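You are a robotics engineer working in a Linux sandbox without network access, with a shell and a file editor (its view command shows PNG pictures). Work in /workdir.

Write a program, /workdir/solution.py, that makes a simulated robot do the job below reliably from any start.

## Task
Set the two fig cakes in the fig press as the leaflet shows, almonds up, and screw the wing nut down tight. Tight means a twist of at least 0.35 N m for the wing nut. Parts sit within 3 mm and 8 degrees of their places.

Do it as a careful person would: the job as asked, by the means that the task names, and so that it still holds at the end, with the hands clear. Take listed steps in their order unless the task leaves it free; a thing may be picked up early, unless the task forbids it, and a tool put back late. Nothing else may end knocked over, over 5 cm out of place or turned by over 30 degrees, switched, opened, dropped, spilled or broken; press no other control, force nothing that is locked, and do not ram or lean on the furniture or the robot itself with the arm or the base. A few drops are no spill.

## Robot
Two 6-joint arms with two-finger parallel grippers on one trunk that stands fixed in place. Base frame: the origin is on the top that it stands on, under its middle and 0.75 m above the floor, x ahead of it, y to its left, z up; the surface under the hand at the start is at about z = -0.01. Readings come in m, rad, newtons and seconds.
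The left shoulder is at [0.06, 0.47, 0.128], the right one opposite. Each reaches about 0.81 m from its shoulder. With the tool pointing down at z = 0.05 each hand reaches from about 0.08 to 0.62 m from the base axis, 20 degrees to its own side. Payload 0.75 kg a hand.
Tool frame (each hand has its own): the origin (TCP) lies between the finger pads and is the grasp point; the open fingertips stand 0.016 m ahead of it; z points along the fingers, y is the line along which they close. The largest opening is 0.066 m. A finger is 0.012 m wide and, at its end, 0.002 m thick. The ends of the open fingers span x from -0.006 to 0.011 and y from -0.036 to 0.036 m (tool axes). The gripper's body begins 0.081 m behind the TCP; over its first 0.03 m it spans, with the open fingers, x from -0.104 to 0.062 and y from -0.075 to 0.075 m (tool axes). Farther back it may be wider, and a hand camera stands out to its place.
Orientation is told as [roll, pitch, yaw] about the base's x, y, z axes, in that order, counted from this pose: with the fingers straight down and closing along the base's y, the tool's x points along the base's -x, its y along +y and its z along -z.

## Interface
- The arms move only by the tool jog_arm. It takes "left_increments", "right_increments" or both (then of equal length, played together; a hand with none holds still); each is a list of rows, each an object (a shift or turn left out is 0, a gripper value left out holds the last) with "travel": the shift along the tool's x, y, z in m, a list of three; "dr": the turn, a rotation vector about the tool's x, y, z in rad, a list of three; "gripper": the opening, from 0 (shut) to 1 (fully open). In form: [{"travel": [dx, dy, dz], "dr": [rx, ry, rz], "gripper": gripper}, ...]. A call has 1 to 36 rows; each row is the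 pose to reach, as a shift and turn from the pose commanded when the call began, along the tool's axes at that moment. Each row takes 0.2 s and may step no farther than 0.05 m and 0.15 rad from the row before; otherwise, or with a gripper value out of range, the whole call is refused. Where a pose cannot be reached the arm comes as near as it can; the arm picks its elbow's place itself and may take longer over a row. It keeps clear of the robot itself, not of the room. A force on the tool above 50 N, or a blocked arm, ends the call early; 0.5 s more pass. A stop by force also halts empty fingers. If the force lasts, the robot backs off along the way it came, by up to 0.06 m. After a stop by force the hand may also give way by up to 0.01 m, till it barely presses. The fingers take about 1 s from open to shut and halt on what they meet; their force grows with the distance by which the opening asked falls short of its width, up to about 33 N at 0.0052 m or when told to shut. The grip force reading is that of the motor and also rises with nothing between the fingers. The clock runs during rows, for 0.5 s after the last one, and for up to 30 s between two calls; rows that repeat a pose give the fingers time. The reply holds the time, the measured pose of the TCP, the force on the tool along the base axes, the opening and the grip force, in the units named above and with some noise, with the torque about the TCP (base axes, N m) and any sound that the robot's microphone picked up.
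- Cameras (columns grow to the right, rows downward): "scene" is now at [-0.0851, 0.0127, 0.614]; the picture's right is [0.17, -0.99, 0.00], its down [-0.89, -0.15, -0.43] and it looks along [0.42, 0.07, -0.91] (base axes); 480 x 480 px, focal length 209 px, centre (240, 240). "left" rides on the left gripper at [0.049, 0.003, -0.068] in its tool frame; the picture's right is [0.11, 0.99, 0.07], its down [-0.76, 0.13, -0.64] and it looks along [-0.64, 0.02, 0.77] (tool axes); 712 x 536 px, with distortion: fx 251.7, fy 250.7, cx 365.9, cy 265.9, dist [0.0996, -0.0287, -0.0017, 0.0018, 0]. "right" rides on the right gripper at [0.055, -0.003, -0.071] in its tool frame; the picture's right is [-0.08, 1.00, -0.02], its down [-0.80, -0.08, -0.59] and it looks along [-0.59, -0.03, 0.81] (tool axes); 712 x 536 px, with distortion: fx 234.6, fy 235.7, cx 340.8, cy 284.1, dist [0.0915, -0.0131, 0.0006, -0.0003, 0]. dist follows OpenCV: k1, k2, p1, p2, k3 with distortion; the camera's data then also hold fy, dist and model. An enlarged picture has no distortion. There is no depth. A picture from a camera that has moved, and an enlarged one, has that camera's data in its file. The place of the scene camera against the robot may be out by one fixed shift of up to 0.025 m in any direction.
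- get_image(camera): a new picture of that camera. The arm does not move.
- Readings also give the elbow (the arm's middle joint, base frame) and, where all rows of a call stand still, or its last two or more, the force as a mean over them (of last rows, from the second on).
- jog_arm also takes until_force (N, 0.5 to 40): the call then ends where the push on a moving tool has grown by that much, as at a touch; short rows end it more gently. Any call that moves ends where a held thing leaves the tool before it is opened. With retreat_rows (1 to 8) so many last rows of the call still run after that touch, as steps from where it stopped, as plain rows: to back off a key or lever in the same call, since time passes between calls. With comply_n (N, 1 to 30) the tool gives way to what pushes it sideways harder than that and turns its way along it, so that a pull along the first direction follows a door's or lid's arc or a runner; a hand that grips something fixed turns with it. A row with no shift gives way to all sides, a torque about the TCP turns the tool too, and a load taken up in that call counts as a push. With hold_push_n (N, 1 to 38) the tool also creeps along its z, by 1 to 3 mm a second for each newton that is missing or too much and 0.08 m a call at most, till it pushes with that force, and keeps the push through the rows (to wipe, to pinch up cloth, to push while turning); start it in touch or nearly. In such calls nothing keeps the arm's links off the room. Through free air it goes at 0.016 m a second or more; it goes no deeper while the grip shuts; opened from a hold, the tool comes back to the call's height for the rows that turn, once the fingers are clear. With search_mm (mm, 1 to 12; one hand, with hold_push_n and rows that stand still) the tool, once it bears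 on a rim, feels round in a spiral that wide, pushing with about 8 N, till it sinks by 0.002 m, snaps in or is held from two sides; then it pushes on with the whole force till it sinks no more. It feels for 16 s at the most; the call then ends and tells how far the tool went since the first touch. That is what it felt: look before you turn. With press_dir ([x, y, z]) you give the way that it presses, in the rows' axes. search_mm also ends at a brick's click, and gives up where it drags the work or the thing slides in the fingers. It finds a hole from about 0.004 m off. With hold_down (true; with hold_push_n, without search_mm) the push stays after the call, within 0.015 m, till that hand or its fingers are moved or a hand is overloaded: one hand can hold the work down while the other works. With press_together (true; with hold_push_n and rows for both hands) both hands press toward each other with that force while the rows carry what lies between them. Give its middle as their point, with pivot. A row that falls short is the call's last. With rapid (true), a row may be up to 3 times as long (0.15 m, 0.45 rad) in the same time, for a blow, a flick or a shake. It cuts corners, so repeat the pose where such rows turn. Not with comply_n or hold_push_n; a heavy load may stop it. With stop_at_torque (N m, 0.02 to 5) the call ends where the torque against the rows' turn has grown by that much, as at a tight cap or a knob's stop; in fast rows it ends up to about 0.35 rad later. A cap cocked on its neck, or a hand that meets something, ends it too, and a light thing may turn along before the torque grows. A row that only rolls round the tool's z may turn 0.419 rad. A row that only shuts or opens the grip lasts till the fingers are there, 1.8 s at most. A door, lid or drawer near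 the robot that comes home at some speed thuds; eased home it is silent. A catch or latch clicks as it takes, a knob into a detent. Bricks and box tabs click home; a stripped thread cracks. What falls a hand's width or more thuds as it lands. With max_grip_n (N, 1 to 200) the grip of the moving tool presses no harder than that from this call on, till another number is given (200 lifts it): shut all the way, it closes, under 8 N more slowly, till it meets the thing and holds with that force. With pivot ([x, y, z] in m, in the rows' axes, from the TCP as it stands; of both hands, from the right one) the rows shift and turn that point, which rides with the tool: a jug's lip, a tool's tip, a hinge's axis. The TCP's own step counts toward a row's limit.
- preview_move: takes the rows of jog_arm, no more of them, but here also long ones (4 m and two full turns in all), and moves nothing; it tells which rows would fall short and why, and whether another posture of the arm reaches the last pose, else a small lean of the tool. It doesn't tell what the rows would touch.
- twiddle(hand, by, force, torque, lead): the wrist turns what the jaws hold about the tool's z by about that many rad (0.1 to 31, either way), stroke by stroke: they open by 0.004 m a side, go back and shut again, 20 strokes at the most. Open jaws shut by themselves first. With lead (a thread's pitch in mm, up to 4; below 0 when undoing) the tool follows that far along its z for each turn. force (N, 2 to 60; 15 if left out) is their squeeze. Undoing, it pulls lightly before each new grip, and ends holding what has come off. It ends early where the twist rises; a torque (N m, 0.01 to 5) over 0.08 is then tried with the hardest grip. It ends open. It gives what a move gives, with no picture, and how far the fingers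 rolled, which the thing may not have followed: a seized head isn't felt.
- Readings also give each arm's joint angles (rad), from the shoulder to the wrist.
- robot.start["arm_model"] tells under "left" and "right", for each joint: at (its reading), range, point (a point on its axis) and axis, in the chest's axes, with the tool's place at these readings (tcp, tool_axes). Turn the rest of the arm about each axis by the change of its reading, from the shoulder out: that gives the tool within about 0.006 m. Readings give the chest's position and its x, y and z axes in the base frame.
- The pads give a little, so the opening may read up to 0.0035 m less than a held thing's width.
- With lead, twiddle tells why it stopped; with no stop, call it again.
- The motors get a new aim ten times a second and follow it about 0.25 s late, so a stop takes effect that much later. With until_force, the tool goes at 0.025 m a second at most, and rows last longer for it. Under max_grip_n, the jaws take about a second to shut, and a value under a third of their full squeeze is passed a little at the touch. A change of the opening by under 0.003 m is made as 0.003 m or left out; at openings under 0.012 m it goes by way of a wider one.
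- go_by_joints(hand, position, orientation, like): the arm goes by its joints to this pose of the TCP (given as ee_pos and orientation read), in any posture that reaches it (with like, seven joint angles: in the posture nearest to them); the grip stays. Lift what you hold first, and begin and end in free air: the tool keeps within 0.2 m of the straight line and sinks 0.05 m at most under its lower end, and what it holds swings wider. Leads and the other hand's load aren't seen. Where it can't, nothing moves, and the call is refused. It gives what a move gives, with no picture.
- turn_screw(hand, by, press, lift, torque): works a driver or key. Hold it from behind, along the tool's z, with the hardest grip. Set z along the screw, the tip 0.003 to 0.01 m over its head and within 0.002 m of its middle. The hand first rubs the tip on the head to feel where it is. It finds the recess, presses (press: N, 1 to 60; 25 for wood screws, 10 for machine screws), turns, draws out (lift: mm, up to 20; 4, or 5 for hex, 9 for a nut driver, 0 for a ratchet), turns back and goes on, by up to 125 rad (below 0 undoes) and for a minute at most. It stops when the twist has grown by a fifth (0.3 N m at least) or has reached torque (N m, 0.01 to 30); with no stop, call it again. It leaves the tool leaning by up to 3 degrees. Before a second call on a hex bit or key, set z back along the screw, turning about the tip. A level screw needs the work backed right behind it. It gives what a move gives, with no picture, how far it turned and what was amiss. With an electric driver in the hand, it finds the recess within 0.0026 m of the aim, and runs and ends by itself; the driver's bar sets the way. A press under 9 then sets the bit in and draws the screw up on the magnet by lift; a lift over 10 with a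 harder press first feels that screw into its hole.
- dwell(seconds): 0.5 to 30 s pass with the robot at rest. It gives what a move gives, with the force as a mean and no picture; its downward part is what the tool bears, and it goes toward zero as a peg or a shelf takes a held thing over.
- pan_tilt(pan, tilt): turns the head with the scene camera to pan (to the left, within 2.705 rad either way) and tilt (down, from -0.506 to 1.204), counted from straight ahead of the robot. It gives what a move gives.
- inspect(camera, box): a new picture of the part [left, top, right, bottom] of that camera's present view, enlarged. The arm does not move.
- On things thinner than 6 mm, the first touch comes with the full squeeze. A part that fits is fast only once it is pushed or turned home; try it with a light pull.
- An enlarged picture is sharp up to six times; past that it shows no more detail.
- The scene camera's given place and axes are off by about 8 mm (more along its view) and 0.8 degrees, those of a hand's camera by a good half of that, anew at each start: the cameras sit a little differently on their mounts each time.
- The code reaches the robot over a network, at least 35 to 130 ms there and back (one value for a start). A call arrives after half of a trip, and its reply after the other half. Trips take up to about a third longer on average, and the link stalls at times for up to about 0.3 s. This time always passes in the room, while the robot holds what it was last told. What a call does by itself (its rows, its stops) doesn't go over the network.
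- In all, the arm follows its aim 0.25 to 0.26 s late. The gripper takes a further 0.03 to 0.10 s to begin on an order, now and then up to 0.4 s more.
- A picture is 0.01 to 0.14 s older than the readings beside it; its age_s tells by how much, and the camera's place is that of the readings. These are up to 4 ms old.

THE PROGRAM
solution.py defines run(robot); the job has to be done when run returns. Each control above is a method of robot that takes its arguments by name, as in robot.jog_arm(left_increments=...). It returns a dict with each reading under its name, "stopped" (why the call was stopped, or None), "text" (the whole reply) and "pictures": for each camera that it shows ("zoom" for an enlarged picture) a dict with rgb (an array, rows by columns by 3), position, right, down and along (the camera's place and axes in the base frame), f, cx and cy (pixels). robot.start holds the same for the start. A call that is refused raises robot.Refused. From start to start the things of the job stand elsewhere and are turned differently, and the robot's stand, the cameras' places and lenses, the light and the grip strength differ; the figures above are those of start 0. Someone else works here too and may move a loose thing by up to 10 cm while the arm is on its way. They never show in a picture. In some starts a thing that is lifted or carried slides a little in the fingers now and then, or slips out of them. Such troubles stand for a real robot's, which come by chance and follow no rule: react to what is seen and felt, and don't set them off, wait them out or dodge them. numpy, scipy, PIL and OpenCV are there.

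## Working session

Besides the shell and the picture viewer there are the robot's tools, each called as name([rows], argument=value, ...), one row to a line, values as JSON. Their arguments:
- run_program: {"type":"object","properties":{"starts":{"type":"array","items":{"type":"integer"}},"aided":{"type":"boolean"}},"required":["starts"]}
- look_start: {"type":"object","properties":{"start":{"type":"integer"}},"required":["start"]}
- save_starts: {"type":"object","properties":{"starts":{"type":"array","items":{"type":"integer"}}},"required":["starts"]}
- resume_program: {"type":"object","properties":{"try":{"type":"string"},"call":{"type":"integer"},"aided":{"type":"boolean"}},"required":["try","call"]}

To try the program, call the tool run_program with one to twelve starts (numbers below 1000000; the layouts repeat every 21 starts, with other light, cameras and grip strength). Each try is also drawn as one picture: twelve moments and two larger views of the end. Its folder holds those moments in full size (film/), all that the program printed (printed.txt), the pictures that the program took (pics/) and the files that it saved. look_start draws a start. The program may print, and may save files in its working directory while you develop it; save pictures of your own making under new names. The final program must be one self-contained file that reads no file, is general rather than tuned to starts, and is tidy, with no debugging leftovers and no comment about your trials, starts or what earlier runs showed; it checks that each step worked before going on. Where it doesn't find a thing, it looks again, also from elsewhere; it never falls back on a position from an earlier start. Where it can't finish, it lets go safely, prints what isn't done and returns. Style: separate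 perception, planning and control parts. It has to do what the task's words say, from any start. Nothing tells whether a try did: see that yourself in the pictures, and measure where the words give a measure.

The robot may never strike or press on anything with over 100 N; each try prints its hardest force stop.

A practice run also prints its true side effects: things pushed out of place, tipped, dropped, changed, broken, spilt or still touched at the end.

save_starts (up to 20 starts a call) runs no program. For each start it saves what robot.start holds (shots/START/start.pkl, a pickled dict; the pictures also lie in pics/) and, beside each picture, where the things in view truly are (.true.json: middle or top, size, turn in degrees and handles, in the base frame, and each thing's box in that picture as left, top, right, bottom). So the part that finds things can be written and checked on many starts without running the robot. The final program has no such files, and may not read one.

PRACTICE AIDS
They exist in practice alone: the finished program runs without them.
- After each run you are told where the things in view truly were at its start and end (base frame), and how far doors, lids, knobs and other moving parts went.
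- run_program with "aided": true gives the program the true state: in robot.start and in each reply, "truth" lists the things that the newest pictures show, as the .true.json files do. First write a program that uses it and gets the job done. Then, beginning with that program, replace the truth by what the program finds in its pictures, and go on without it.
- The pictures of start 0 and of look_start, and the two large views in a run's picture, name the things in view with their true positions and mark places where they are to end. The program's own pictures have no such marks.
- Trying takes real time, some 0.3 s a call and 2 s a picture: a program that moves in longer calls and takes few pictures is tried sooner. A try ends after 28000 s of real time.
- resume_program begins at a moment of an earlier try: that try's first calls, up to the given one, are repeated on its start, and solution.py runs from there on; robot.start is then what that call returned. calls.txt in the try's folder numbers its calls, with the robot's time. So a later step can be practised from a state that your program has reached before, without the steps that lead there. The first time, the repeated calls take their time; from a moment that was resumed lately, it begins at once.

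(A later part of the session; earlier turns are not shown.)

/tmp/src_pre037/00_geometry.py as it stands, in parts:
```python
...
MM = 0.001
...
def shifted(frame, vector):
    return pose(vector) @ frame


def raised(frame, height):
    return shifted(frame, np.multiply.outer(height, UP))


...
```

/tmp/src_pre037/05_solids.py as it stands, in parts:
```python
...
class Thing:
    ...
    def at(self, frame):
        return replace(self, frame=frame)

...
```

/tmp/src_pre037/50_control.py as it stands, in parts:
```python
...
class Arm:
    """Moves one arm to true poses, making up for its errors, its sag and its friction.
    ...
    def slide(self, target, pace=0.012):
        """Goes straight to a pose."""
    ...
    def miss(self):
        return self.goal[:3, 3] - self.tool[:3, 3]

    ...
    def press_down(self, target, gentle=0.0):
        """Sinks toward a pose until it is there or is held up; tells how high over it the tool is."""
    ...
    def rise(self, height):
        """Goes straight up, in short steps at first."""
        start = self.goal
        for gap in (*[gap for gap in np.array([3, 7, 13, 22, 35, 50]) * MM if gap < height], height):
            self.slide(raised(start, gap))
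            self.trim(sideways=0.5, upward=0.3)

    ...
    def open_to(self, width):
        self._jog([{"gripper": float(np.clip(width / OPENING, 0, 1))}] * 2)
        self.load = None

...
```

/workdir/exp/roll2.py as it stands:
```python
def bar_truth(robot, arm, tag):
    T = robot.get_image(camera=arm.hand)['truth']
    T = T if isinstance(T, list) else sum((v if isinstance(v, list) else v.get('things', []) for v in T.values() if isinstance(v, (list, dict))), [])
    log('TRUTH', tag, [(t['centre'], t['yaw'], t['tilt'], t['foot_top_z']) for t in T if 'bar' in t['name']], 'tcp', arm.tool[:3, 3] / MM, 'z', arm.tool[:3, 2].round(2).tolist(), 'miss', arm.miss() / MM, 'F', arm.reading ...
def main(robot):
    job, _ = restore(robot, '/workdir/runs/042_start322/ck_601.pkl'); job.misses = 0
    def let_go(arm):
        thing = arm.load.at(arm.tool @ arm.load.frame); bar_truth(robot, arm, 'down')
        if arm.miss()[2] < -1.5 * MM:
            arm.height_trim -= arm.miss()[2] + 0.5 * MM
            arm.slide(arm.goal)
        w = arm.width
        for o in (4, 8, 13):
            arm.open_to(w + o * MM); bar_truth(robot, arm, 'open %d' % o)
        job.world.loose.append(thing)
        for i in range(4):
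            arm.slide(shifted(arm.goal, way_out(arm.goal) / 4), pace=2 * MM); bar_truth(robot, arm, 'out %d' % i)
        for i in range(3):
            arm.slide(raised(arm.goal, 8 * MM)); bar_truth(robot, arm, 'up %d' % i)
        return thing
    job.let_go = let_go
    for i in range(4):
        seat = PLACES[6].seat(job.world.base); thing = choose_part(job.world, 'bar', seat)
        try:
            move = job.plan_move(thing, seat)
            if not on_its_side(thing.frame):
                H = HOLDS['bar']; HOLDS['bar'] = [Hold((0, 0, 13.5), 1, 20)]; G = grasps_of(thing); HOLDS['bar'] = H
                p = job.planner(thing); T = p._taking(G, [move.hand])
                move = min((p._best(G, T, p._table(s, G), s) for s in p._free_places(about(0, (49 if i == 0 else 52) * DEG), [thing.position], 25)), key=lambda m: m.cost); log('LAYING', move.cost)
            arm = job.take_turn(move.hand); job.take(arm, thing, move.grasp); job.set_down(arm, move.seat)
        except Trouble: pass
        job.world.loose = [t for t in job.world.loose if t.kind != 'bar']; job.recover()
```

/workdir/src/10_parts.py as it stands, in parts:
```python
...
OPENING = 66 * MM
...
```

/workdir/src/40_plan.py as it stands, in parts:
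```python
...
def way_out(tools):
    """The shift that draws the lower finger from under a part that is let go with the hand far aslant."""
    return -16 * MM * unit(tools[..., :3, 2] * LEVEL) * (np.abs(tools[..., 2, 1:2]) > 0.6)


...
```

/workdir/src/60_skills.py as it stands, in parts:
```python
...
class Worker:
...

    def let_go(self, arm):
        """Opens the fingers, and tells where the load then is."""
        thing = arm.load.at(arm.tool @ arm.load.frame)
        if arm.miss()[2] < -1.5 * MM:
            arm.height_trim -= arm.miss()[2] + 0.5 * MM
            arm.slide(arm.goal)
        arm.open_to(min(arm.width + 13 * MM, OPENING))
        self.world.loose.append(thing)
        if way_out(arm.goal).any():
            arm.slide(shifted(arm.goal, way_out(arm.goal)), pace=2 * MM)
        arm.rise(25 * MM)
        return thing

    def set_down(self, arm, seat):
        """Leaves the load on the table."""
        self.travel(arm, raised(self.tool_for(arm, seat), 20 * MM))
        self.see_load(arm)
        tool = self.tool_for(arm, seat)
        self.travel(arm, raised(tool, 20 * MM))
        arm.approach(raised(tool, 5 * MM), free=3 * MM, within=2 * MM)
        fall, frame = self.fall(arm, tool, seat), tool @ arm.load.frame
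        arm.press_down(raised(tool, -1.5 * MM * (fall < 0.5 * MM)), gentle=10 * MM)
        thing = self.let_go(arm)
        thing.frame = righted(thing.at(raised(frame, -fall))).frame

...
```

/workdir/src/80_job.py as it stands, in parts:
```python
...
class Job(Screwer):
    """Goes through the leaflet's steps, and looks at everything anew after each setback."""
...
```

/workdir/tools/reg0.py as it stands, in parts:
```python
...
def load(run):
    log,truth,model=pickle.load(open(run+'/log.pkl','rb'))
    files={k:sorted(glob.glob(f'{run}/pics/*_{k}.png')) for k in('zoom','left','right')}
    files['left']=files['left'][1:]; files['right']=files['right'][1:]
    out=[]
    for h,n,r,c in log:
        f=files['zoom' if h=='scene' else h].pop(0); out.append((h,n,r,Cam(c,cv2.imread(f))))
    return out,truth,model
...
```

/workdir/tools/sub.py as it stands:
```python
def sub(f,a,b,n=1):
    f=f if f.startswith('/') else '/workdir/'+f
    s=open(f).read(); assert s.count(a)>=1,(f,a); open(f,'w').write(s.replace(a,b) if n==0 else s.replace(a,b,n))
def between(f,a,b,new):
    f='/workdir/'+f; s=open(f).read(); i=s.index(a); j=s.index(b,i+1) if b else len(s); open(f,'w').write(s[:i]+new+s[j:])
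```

resume_program(try="042_start322", call=601, aided=true)

```text
start 322: the program ran to its end; ended at 721 s after 69 calls; force stops 0; side effects: none; picture: runs/043_start322/film.png
truly, at the start (base frame, m): press base middle [0.18, 0.083, 0.084], turned -98.0 degrees; steel mould middle [0.039, 0.314, 0.021], turned -62.0 degrees; fig cake middle [0.214, -0.206, 0.02], turned 111.0 degrees; wooden follower middle [0.31, -0.083, 0.02], turned -85.0 degrees; steel mould middle [0.252, 0.319, 0.021], turned -66.0 degrees; fig cake middle [0.198, -0.13, 0.02], turned 126.0 degrees; wooden follower middle [0.394, -0.215, 0.02], turned -6.0 degrees; press bar middle [0.387, -0.045, 0.006], turned -104.0 degrees; press spring middle [0.356, 0.216, 0.02], turned 104.0 degrees; brass washer middle [0.354, 0.255, 0.02], turned 104.0 degrees; wing nut middle [0.344, 0.33, 0.018], turned -53.0 degrees; fig board middle [0.199, -0.173, 0.001], turned 91.0 degrees; peg board middle [0.354, 0.255, 0.009], turned 92.0 degrees; leaflet middle [0.584, 0.355, 0.12], turned -92.0 degrees; stoneware crock middle [0.585, -0.284, 0.068], turned -77.0 degrees
truly, at the end (base frame, m): press base middle [0.18, 0.084, 0.084], turned -98.0 degrees; steel mould middle [0.17, 0.011, 0.051], turned -112.0 degrees; wooden follower middle [0.19, 0.155, 0.085], turned -98.0 degrees; steel mould middle [0.19, 0.156, 0.051], turned 1.0 degrees; wooden follower middle [0.17, 0.011, 0.085], turned 83.0 degrees; press bar middle [0.371, -0.004, 0.006], turned -20.0 degrees; press spring middle [0.356, 0.216, 0.02], turned 104.0 degrees; brass washer middle [0.354, 0.255, 0.02], turned 104.0 degrees; wing nut middle [0.344, 0.33, 0.018], turned -53.0 degrees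; peg board middle [0.354, 0.255, 0.009], turned 92.0 degrees; fig board middle [0.199, -0.173, 0.001], turned 91.0 degrees; stoneware crock middle [0.585, -0.284, 0.068], turned -77.0 degrees; leaflet middle [0.584, 0.355, 0.12], turned -92.0 degrees
                                              ~~~~~~~~~^^^^^^^^^^^^^^^^^^^^^^^^^^^^^^^^^^^^^^^^^^^^^^^^^^^^^^^^^^^^^^^^^^^^^^^
AttributeError: Can't get local object 'main.<locals>.let_go'
 670  end t=499 cpu=6
```

```bash
cd /workdir && grep "TRUTH\|LAYING\|press_down\|see_load" runs/043_start322/out.txt | cut -c1-200
```

```text
 609  LAYING 3.707759674302328
 633  see_load -> [(array([ 1.9, -0. , 14.7]), array([ -0.1,  -0.2, -57.3]), 'w', 20.6)]
 636  see_load -> [(array([ 1.9,  0.1, 14.4]), array([ -0.3,  -0.1, -57.3]), 'w', 20.6)]
 649  press_down -> -0.1 | 24:0.3/0.4/2 22:0.2/-1.1/1 21:0.2/-0.1/1 F=[0.  0.4 0.6]
 650  TRUTH down [([0.375, 0.009, 0.012], -20.0, 49, [-0.003, 0.027])] tcp [379.9  16.   20.4] z [-0.25, -0.71, -0.65] miss [-0.   0.2  0.1] F [0.  0.4 0.6] w 20.6
 652  TRUTH open 4 [([0.374, 0.005, 0.01], -20.0, 29, [-0.004, 0.023])] tcp [378.4  14.8  20.8] z [-0.26, -0.71, -0.65] miss [ 1.4  1.4 -0.2] F [-2.4  2.5  3.5] w 24.6
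 654  TRUTH open 8 [([0.371, -0.004, 0.006], -20.0, 0, [-0.004, 0.015])] tcp [378.4  14.8  20.8] z [-0.26, -0.71, -0.65] miss [ 1.4  1.4 -0.2] F [-4.8  3.5  1.7] w 28.6
 656  TRUTH open 13 [([0.371, -0.004, 0.006], -20.0, 0, [-0.004, 0.015])] tcp [378.4  14.8  20.8] z [-0.26, -0.71, -0.65] miss [ 1.4  1.4 -0.2] F [-4.6  3.4  2. ] w 33.8
 658  TRUTH out 0 [([0.371, -0.004, 0.006], -20.0, 0, [-0.004, 0.015])] tcp [381.1  17.4  20.9] z [-0.25, -0.72, -0.65] miss [ 0.1  2.5 -0.4] F [ 8.3 -7.6 -5.7] w 33.8
 660  TRUTH out 1 [([0.371, -0.004, 0.006], -20.0, 0, [-0.004, 0.015])] tcp [383.2  20.5  22.4] z [-0.25, -0.72, -0.65] miss [-0.6  3.2 -1.9] F [ 8.4 -7.5 -5.4] w 33.8
 662  TRUTH out 2 [([0.371, -0.004, 0.006], -20.0, 0, [-0.004, 0.015])] tcp [384.   25.6  22. ] z [-0.25, -0.72, -0.65] miss [-0.1  1.9 -1.5] F [ 7.9 -8.4 -5.1] w 33.8
 664  TRUTH out 3 [([0.371, -0.004, 0.006], -20.0, 0, [-0.004, 0.015])] tcp [386.3  29.5  22. ] z [-0.25, -0.72, -0.65] miss [-1.   1.8 -1.5] F [ 8.4 -7.5 -5.2] w 33.8
 666  TRUTH up 0 [([0.371, -0.004, 0.006], -20.0, 0, [-0.004, 0.015])] tcp [385.5  29.7  30.5] z [-0.25, -0.72, -0.65] miss [-0.2  1.5 -2. ] F [ 4.3 -2.9 -5.8] w 33.8
 668  TRUTH up 1 [([0.371, -0.004, 0.006], -20.0, 0, [-0.004, 0.015])] tcp [386.2  29.4  39.7] z [-0.25, -0.72, -0.65] miss [-0.9  1.9 -3.2] F [ 4.6 -3.5 -4.2] w 33.8
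 670  TRUTH up 2 [([0.371, -0.004, 0.006], -20.0, 0, [-0.004, 0.015])] tcp [386.2  29.6  45.2] z [-0.25, -0.72, -0.65] miss [-0.9  1.7 -0.6] F [ 0.2 -1.1 -5.7] w 33.8
```

```bash
cd /workdir && python3 - <<'E'
exec(open('tools/sub.py').read())
between('src/60_skills.py','    def let_go(','    def set_down(','''    def let_go(self, arm):
        """Opens the fingers, and tells where the load then is.

        Fingers that are far aslant open only so much that the load cannot fall back, and roll it onward.
        """
        thing, sweep = arm.load.at(arm.tool @ arm.load.frame), way_out(arm.goal)
        if arm.miss()[2] < -1.5 * MM:
            arm.height_trim -= arm.miss()[2] + 0.5 * MM
            arm.slide(arm.goal)
        arm.open_to(min(arm.width + (4 if sweep.any() else 13) * MM, OPENING))
        self.world.loose.append(thing)
        if sweep.any():
            arm.slide(shifted(arm.goal, sweep), pace=2 * MM)
        arm.rise(25 * MM)
        return thing

''')
sub('src/60_skills.py','''        arm.press_down(raised(tool, -1.5 * MM * (fall < 0.5 * MM)), gentle=10 * MM)
''','''        beyond = 3.5 * MM if way_out(tool).any() else 1.5 * MM * (fall < 0.5 * MM)
        arm.press_down(raised(tool, -beyond), gentle=10 * MM)
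''')
sub('src/40_plan.py','return -16 * MM * unit','return -18 * MM * unit')
between('exp/roll2.py','    def let_go(arm):','    for i in range(4):\n        seat','''    l0 = Job.let_go
    def let_go(job, arm):
        bar_truth(robot, arm, 'down'); o0, r0 = Arm.open_to, Arm.rise
        def o1(a, w): o0(a, w); bar_truth(robot, a, 'open')
        def r1(a, h): bar_truth(robot, a, 'swept'); r0(a, h); bar_truth(robot, a, 'up')
        Arm.open_to, Arm.rise = o1, r1
        try: return l0(job, arm)
        finally: Arm.open_to, Arm.rise = o0, r0
    Job.let_go = let_go
''')
sub('exp/roll2.py','for i in range(4):','for i in range(6):')
sub('exp/roll2.py','(49 if i == 0 else 52)','52')
E
./build.sh && python3 tools/lint.py && ./build.sh exp/debug.py exp/roll2.py
```

```text
lines 2659 long []
```

resume_program(try="042_start322", call=601, aided=true)

```text
start 322: the program ran to its end; ended at 1027 s after 288 calls; force stops 0; side effects: fig bar is still touched; picture: runs/044_start322/film.png
truly, at the start (base frame, m): press base middle [0.18, 0.083, 0.084], turned -98.0 degrees; steel mould middle [0.039, 0.314, 0.021], turned -62.0 degrees; fig cake middle [0.214, -0.206, 0.02], turned 111.0 degrees; wooden follower middle [0.31, -0.083, 0.02], turned -85.0 degrees; steel mould middle [0.252, 0.319, 0.021], turned -66.0 degrees; fig cake middle [0.198, -0.13, 0.02], turned 126.0 degrees; wooden follower middle [0.394, -0.215, 0.02], turned -6.0 degrees; press bar middle [0.387, -0.045, 0.006], turned -104.0 degrees; press spring middle [0.356, 0.216, 0.02], turned 104.0 degrees; brass washer middle [0.354, 0.255, 0.02], turned 104.0 degrees; wing nut middle [0.344, 0.33, 0.018], turned -53.0 degrees; fig board middle [0.199, -0.173,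 0.001], turned 91.0 degrees; peg board middle [0.354, 0.255, 0.009], turned 92.0 degrees; leaflet middle [0.584, 0.355, 0.12], turned -92.0 degrees; stoneware crock middle [0.585, -0.284, 0.068], turned -77.0 degrees
truly, at the end (base frame, m): press base middle [0.18, 0.084, 0.084], turned -98.0 degrees; steel mould middle [0.17, 0.011, 0.051], turned -112.0 degrees; wooden follower middle [0.19, 0.155, 0.085], turned -98.0 degrees; steel mould middle [0.19, 0.156, 0.051], turned 1.0 degrees; wooden follower middle [0.17, 0.011, 0.085], turned 83.0 degrees; press bar middle [0.238, 0.471, 0.316], turned -1.0 degrees; press spring middle [0.356, 0.216, 0.02], turned 104.0 degrees; brass washer middle [0.354, 0.255, 0.02], turned 104.0 degrees; wing nut middle [0.344, 0.33, 0.018], turned -53.0 degrees; peg board middle [0.354, 0.255, 0.009], turned 92.0 degrees; leaflet middle [0.584, 0.355, 0.12], turned -92.0 degrees; fig board middle [0.199, -0.173, 0.001], turned 91.0 degrees
    raise Trouble(f"no {kind} was found")
<run_path>.Trouble: no bar was found
 889  end t=435 cpu=120
```

```bash
cd /workdir && grep "TRUTH\|LAYING\|press_down\|next_move\|TROUBLE" $(ls -d runs/04*_start322 | tail -1)/out.txt | cut -c1-190
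```

```text
 601  next_move -> left cost 1.4 lean 0 w 20.7 to [178.2  81.6  95.5]
 609  next_move -> left cost 1.4 lean 0 w 20.7 to [178.2  81.6  95.5]
 609  LAYING 5.293614014041687
 649  press_down -> 0.8 | 24:0.3/-1.3/-0 22:0.3/-1.4/1 20:0.2/-0.9/2 18:0.7/0.3/2 17:0.7/0.8/1 F=[-5.7  4.9  1.4]
 650  TRUTH down [([0.376, 0.008, 0.011], -20.0, 53, [-0.004, 0.025])] tcp [380.8  15.6  18. ] z [-0.26, -0.75, -0.6] miss [ 0.5  0.5 -0.8] F [-5.7  4.9  1.4] w 20.6
 652  TRUTH open [([0.377, 0.009, 0.01], -20.0, 58, [-0.004, 0.024])] tcp [381.3  15.6  18.1] z [-0.26, -0.75, -0.6] miss [-0.   0.5 -0.9] F [-1.8  1.8  1.4] w 24.6
 654  TRUTH swept [([0.379, 0.017, 0.007], -20.0, 90, [-0.004, 0.017])] tcp [390.3  30.1  19.9] z [-0.25, -0.76, -0.6] miss [-3.1  3.  -2.7] F [ 8.3 -7.  -4.8] w 24.6
 660  TRUTH up [([0.379, 0.017, 0.007], -20.0, 90, [-0.004, 0.017])] tcp [386.9  33.5  43.2] z [-0.27, -0.74, -0.61] miss [ 0.3 -0.4 -1. ] F [ 0.7 -0.9 -5.7] w 24.6
 686  next_move -> left cost 8.6 lean 90 w 18.6 to [384.   24.    3.4]
 694  next_move -> left cost 8.6 lean 90 w 18.6 to [384.   24.    3.4]
 731  press_down -> 1.7 | 25:0.5/0.5/2 23:0.8/0.7/2 21:0.3/0.7/2 19:0.4/1.2/2 18:0.3/1.7/2 F=[ 0.3 -3.4  1.8]
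 732  TRUTH down [([0.393, 0.029, 0.01], -61.0, 44, [-0.004, 0.024])] tcp [381.   21.3  19.8] z [0.7, 0.2, -0.69] miss [-0.3 -0.2 -1.7] F [ 0.3 -3.4  1.8] w 18.6
 735  TRUTH open [([0.392, 0.028, 0.01], -61.0, 38, [-0.004, 0.024])] tcp [381.   21.3  19.8] z [0.7, 0.2, -0.69] miss [-0.3 -0.1 -1.7] F [-1.3  2.4  1.7] w 22.6
 737  TRUTH swept [([0.384, 0.025, 0.006], -61.0, 0, [-0.004, 0.015])] tcp [364.4  15.8  18.7] z [0.7, 0.21, -0.68] miss [-0.9  0.3 -0.7] F [ 2.3 -8.3 -4. ] w 22.6
 743  TRUTH up [([0.384, 0.025, 0.006], -61.0, 0, [-0.004, 0.015])] tcp [363.9  16.3  43.8] z [0.7, 0.21, -0.68] miss [-0.4 -0.2 -0.8] F [-0.1 -0.9 -6.1] w 22.6
 762  next_move -> left cost 0.5 lean -91 w 0.0 to [395.9  18.2   9. ]
 770  next_move -> left cost 1.3 lean -10 w 20.7 to [178.3  81.7  95.5]
 770  LAYING 5.44340219832087
 808  press_down -> 0.4 | 24:0.3/-1.3/0 22:0.5/0.0/2 20:0.4/-0.7/1 18:0.6/0.9/2 18:0.3/0.4/2 F=[-1.5  1.   2.2]
 809  TRUTH down [([0.386, 0.009, 0.01], 0.0, 53, [-0.004, 0.024])] tcp [386.8  18.8  18.1] z [-0.0, -0.8, -0.6] miss [ 0.2  0.1 -0.4] F [-1.5  1.   2.2] w 20.6
 811  TRUTH open [([0.386, 0.011, 0.01], 0.0, 60, [-0.004, 0.024])] tcp [386.4  19.   17.7] z [-0.0, -0.79, -0.61] miss [ 0.6 -0.1  0. ] F [-2.   2.7  1.7] w 24.6
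 813  TRUTH swept [([0.386, 0.018, 0.007], 0.0, 90, [-0.004, 0.017])] tcp [387.3  34.5  19.5] z [-0.0, -0.8, -0.6] miss [-0.3  2.4 -1.7] F [ 7.4 -6.6 -5.2] w 24.6
 819  TRUTH up [([0.386, 0.018, 0.007], 0.0, 90, [-0.004, 0.017])] tcp [388.1  38.1  42.2] z [-0.0, -0.79, -0.61] miss [-1.1 -1.2  0.5] F [ 0.7 -0.9 -6. ] w 24.6
 838  next_move -> left cost 8.6 lean 0 w 18.6 to [384.   12.    3.4]
 846  next_move -> left cost 8.2 lean -90 w 18.6 to [384.   12.    3.4]
 870  TROUBLE the bar cannot be set down as it is held 
 889  TROUBLE no bar was found 
```

```bash
cd /workdir && ls && ls src runs | head -80 && wc -l src/*.py && cat build.sh
```

```text
__pycache__
build.sh
exp
pics
runs
shots
solution.py
src
src_bak_019
src_bak_031
src_bak_033
src_bak_035
src_bak_037
src_bak_039
src_bak_040
start0
tools
runs:
002_start1
003_start1
005_start0
006_start0
006_start4
006_start9
007_start10
007_start8
007_start9
008_start8
009_start8
010_start19
011_start5
011_start8
012_start5
012_start8
013_start1
013_start2
013_start5
013_start8
014_start1
014_start2
014_start5
014_start8
015_start2
015_start5
015_start8
016_start8
017_start8
018_start8
019_start8
020_start8
021_start8
022_start8
023_start8
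024_start8
025_start11
025_start3
025_start6
025_start7
026_start11
026_start3
026_start6
026_start7
027_start11
027_start12
027_start13
027_start14
027_start15
027_start3
028_start13
029_start13
030_start13
030_start14
030_start16
030_start17
030_start18
030_start21
030_start22
030_start23
030_start25
030_start26
030_start29
030_start40
031_start10
031_start34
031_start43
031_start48
031_start49
031_start50
031_start55
031_start61
031_start9
032_start63
032_start64
032_start65
032_start67
032_start70
032_start73
   152 src/00_geometry.py
   154 src/05_solids.py
    93 src/10_parts.py
   270 src/20_views.py
   168 src/25_fit.py
   115 src/27_search.py
   281 src/30_world.py
   405 src/40_plan.py
    56 src/45_leaflet.py
   252 src/50_control.py
    76 src/55_cameras.py
   267 src/60_skills.py
   186 src/70_press.py
   184 src/80_job.py
  2659 total
#!/bin/bash
cd /workdir; cat src/*.py "$@" > solution.py; python3 -m py_compile solution.py
```

```bash
cd /workdir && diff -ru src_bak_040 src | head -500
```

```text
diff -ru src_bak_040/10_parts.py src/10_parts.py
--- src_bak_040/10_parts.py	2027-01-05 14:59:52.233589897 +0000
+++ src/10_parts.py	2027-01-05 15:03:39.342574848 +0000
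@@ -32,6 +32,7 @@
            for line in loop(oval(ALMOND_RING, CAKE_TOP + 0.6, 5.8, 3.4) @ axes.T)]
 
 BAR_HOLE = [Drum((4.7, 17.9), (4.7, 18), foot_shows=False)]
+BAR_ENDS = [box((x - 0.05, x + 0.05), (-8, 8), (17.9, 18)) for x in 100 * SIDES]
 PEGS = [Drum((3, 8), (3, 24)), Drum((4, 8), (4, 22), x=65)]
 
 SHAPES = {
diff -ru src_bak_040/25_fit.py src/25_fit.py
--- src_bak_040/25_fit.py	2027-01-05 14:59:52.233962957 +0000
+++ src/25_fit.py	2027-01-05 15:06:42.080936733 +0000
@@ -129,14 +129,28 @@
 
 
 def with_hole(bar, views):
-    """The bar, shifted along its length, of which its long edges tell nothing, until its hole lies as it is seen."""
-    if bar.frame[2, 2] < 0:
-        bar = bar.at(bar.frame @ pose(18 * bar.scale * MM * UP, about(0, np.pi)))
-    guesses = [replace(bar, solids=BAR_HOLE, frame=bar.frame @ pose((x * MM, 0, 0))) for x in range(-96, 97, 6)]
-    hole = best_fit(guesses, views, np.pad((bar.frame[:3, :3] * (2.5, 0.5, 0.5)).T * MM, ((0, 0), (0, 4))))
-    if hole.quality < 0.38 and np.linalg.norm(hole.position - bar.position) > 2 * MM:
+    """The bar, shifted along its length and rolled over, of which its long edges tell little, to match its hole.
+
+    Where its ends are seen, and its top has no hole midway between them, it lies on its side.
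+    """
+    middle = 9 * bar.scale * MM * UP
+    rolls = pose(middle, about(0, np.arange(4) * np.pi / 2)) @ pose(-middle)
+    upright = max(bar.frame @ rolls, key=lambda frame: frame[2, 2])
+
+    def along(solids, reach):
+        guesses = [replace(bar, solids=solids, frame=upright @ pose((x * MM, 0, 0)))
+                   for x in range(-reach, reach + 1, 6)]
+        return best_fit(guesses, views, np.pad((upright[:3, :3] * (2.5, 0.5, 0.5)).T * MM, ((0, 0), (0, 4))))
+
+    ends = along(BAR_ENDS, 18)
+    shows_ends = ends.quality > 0.55
+    hole = along(BAR_HOLE, 18 if shows_ends else 96)
+    if hole.quality > 0.38:
+        return bar.at(hole.frame)
+    if not shows_ends:
         raise Trouble("the bar's hole is not seen")
-    return bar.at(hole.frame)
+    shows_middle = any(outline_evidence(hole.at(ends.frame), view, (), 0, 3.5) for view in views)
+    return bar.at(ends.frame @ rolls[1] if shows_middle else ends.frame)
 
 
 def with_almonds(cake, views):
diff -ru src_bak_040/30_world.py src/30_world.py
--- src_bak_040/30_world.py	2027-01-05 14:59:52.233925007 +0000
+++ src/30_world.py	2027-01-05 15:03:39.343649729 +0000
@@ -3,7 +3,7 @@
 # ======================================================================================
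 
 # Turns (axis, angle) that take a part from upright to the other ways in which it can lie, or lean.
-RESTS = {"mould": [(0, 90)], "cake": [(0, 90), (0, 180)], "spring": [(0, 90)],
+RESTS = {"mould": [(0, 90)], "cake": [(0, 90), (0, 180)], "bar": [(0, 90)], "spring": [(0, 90)],
          "follower": [(0, 101), (1, 110), (0, 180)], "nut": [(0, 96), (0, 180)]}
 LEANS = {"mould": [(0, 30)], "cake": [(0, 25), (0, 60)], "follower": [(0, 25), (1, 25), (1, 75)],
          "bar": [(1, 10), (1, 22)], "washer": [(0, 25)], "nut": [(1, 25), (0, 65)]}
diff -ru src_bak_040/40_plan.py src/40_plan.py
--- src_bak_040/40_plan.py	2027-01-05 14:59:52.234005427 +0000
+++ src/40_plan.py	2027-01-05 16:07:01.156544925 +0000
@@ -99,7 +99,8 @@
     "mould": [Hold((0, 0, 34), 0, 58.8), Hold((0, -27, 24), 2, 48, 6.0)],
     "cake": [Hold((0, 0, 21), 0, 50), Hold((0, 0, 14), 0, 50, 1.5), Hold((0, -8, 13), 2, CAKE_TOP, 6.0)],
     "follower": [Hold((0, 0, 35), 1, 39.8), Hold((0, 0, 28), 0, 30, 0.3)],
-    "bar": [Hold((0, 0, 11), 1, 20), *[Hold((x, 0, 11), 1, 20, 1.5) for x in 18 * SIDES]],
+    "bar": [Hold((0, 0, 11), 1, 20), *[Hold((x, 0, 11), 1, 20, 1.5) for x in 18 * SIDES],
+            Hold((0, -4, 9), 2, 18, 2.0)],
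     "spring": [Hold((0, 0, 22), 0, 17.4), Hold((0, 0, 15), 0, 17.4, 1.0), Hold((0, -3, 15), 2, 30, 6.0)],
     "washer": [Hold((0, 0, 2), 0, 26), Hold((0, 0, 6.9), 0, 26, 0.5), Hold((0, 0, 8), 0, 26, 1.2)],
     "nut": [Hold((-2.5, 0, 9.5), 1, 20), Hold((0, 0, 17), 0, 54, 9.0), Hold((0, 4, 17), 0, 54, 9.5),
@@ -170,10 +171,23 @@
     """A part that is left on the table as it comes to rest: if it leans but little, on its foot."""
     axis = thing.frame[:3, 2] * np.sign(thing.frame[2, 2])
     pivot = min(thing.corners(), key=lambda corner: corner[2])
-    tip = unit(np.cross(axis, UP)) * np.arccos(min(axis[2], 1)) * (axis[2] > 0.85)
+    lean = np.arccos(min(axis[2], 1))
+    tip = unit(np.cross(axis, UP)) * lean * (lean < (48 if thing.kind == "bar" else 32) * DEG)
     return thing.at(pose(pivot, turn(tip)) @ pose(-pivot) @ thing.frame)
 
 
+def tipped(kind):
+    """The ways in which a part may be left leaning, so that it drops onto its foot."""
+    if kind == "bar":
+        return [about(0, 44 * DEG)]
+    return [about(axis, 20 * DEG) for axis in range(1 + (PERIODS[kind] == np.pi))]
+
+
+def way_out(tools):
+    """The shift that draws the lower finger from under a part that is let go with the hand far aslant."""
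+    return -18 * MM * unit(tools[..., :3, 2] * LEVEL) * (np.abs(tools[..., 2, 1:2]) > 0.6)
+
+
 def reach_cost(kin, tools):
     """Grows as the arm is stretched out or nears a limit; infinite where it does not reach."""
     q = kin.solve(tools)
@@ -218,7 +232,9 @@
         some = np.isfinite(costs).any(axis=0)
         if some.any():
             points = hand_points(grasp.opening)
-            lifts = np.maximum(self.relief.lifts(tools[some], points), 0)
+            lifts, out = np.maximum(self.relief.lifts(tools[some], points), 0), way_out(tools[some])
+            if out.any():
+                lifts = np.maximum(lifts, self.relief.lifts(shifted(tools[some], out), points))
             options = np.where(lifts <= seat.drop, self.TIGHTNESS_COSTS[:, None] + 20 * lifts, np.inf)
             costs[:, some] += options.min(axis=0) + [body_cost(self.arms[hand], tools[some], points[::5])
                                                      for hand in HANDS]
@@ -284,8 +300,7 @@
         """Sets of places at which to leave the part on its way, each a step farther from the seat:
         upright, leaning so that it drops onto its foot, and on its side."""
         kind, tilt = self.thing.kind, min(map(tilt_of, self.thing.frame @ self.twins))
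-        stages = [[np.eye(3)], [about(axis, 20 * DEG) for axis in range(1 + (PERIODS[kind] == np.pi))],
-                  list(filter(on_its_side, rests(kind)))]
+        stages = [[np.eye(3)], tipped(kind), list(filter(on_its_side, rests(kind)))]
         spots = [([kin.shoulder for kin in self.arms.values()], 24), ([self.thing.position], 12)]
         for rotations in stages[:3 if tilt > 0.5 else 1]:
             yield [place for rotation in rotations for near, count in spots
diff -ru src_bak_040/60_skills.py src/60_skills.py
--- src_bak_040/60_skills.py	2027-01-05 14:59:52.233703737 +0000
+++ src/60_skills.py	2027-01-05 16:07:01.155617665 +0000
@@ -129,7 +129,7 @@
         """
         doubt = np.vstack([freedom(level=2 * MM, height=1 * MM, yaw=3 * DEG),
                            along_sight(thing, self.cameras.calibration.scene_camera, 4 * MM)])
-        thing.solids, lying = SHAPES[thing.kind], on_its_side(thing.frame)
+        thing.solids, lying = SHAPES[thing.kind], on_its_side(thing.frame) and thing.kind != "bar"
         try:
             found = (self.recognise_lying if lying else self.recognise)(thing, views, doubt)
         except Trouble:
@@ -222,13 +222,18 @@
         return arm.load.at(tool @ arm.load.frame).middle()[2] - arm.load.at(seat.frame).middle()[2]
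 
     def let_go(self, arm):
-        """Opens the fingers, and tells where the load then is."""
-        thing = arm.load.at(arm.tool @ arm.load.frame)
+        """Opens the fingers, and tells where the load then is.
+
+        Fingers that are far aslant open only so much that the load cannot fall back, and roll it onward.
+        """
+        thing, sweep = arm.load.at(arm.tool @ arm.load.frame), way_out(arm.goal)
         if arm.miss()[2] < -1.5 * MM:
             arm.height_trim -= arm.miss()[2] + 0.5 * MM
             arm.slide(arm.goal)
-        arm.open_to(min(arm.width + 13 * MM, OPENING))
+        arm.open_to(min(arm.width + (4 if sweep.any() else 13) * MM, OPENING))
         self.world.loose.append(thing)
+        if sweep.any():
+            arm.slide(shifted(arm.goal, sweep), pace=2 * MM)
         arm.rise(25 * MM)
         return thing
 
@@ -240,7 +245,8 @@
         self.travel(arm, raised(tool, 20 * MM))
         arm.approach(raised(tool, 5 * MM), free=3 * MM, within=2 * MM)
         fall, frame = self.fall(arm, tool, seat), tool @ arm.load.frame
-        arm.press_down(raised(tool, -1.5 * MM * (fall < 0.5 * MM)), gentle=10 * MM)
+        beyond = 3.5 * MM if way_out(tool).any() else 1.5 * MM * (fall < 0.5 * MM)
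+        arm.press_down(raised(tool, -beyond), gentle=10 * MM)
         thing = self.let_go(arm)
         thing.frame = righted(thing.at(raised(frame, -fall))).frame
 
diff -ru src_bak_040/70_press.py src/70_press.py
--- src_bak_040/70_press.py	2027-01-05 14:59:52.233886027 +0000
+++ src/70_press.py	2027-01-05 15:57:16.898304242 +0000
@@ -5,6 +5,13 @@
 class Fitter(Worker):
     """Guides a held part into its seat, and sees whether it sits there."""
 
+    # An error of the pictures comes again at the next try, so after each miss the aim is shifted (tool axes).
+    NUDGES = 0.8 * MM * np.array([(0, 0, 0), (1, 0, 0), (-1, 0, 0), (0, -1, 0), (0, 1, 0)])
+
+    def __init__(self, robot):
+        super().__init__(robot)
+        self.misses = 0
+
     def aim_at_seat(self, arm, place):
         """Looks at what will guide the load, and tells the seat as this arm's camera sees it."""
         world = self.world
@@ -28,6 +35,7 @@
         seat = self.aim_at_seat(arm, place)
         for last in (False, True):
             tool = self.tool_for(arm, seat)
+            tool = shifted(tool, LEVEL * (tool[:3, :3] @ self.NUDGES[self.misses % len(self.NUDGES)]))
             entry = raised(tool, seat.entry - self.fall(arm, tool, seat))
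             self.travel(arm, raised(entry, 20 * MM))
             if not last:
@@ -40,10 +48,12 @@
             seat, tool = self.present(arm, place)
             beyond = 1.5 * MM * (self.fall(arm, tool, seat) < 0.5 * MM)
             if arm.press_down(raised(tool, -beyond), gentle=8 * MM) < 5.5 * MM:
+                self.misses = 0
                 thing = self.let_go(arm)
                 thing.frame = shifted(thing.frame, thing.at(seat.frame).middle() - thing.middle())
                 self.travel(arm, arm.goal)
                 return self.check(arm, thing, seat, arm.goal)
+            self.misses += 1
             self.back_out(arm)
         raise Trouble(f"the {place.kind} did not go in")
 
```

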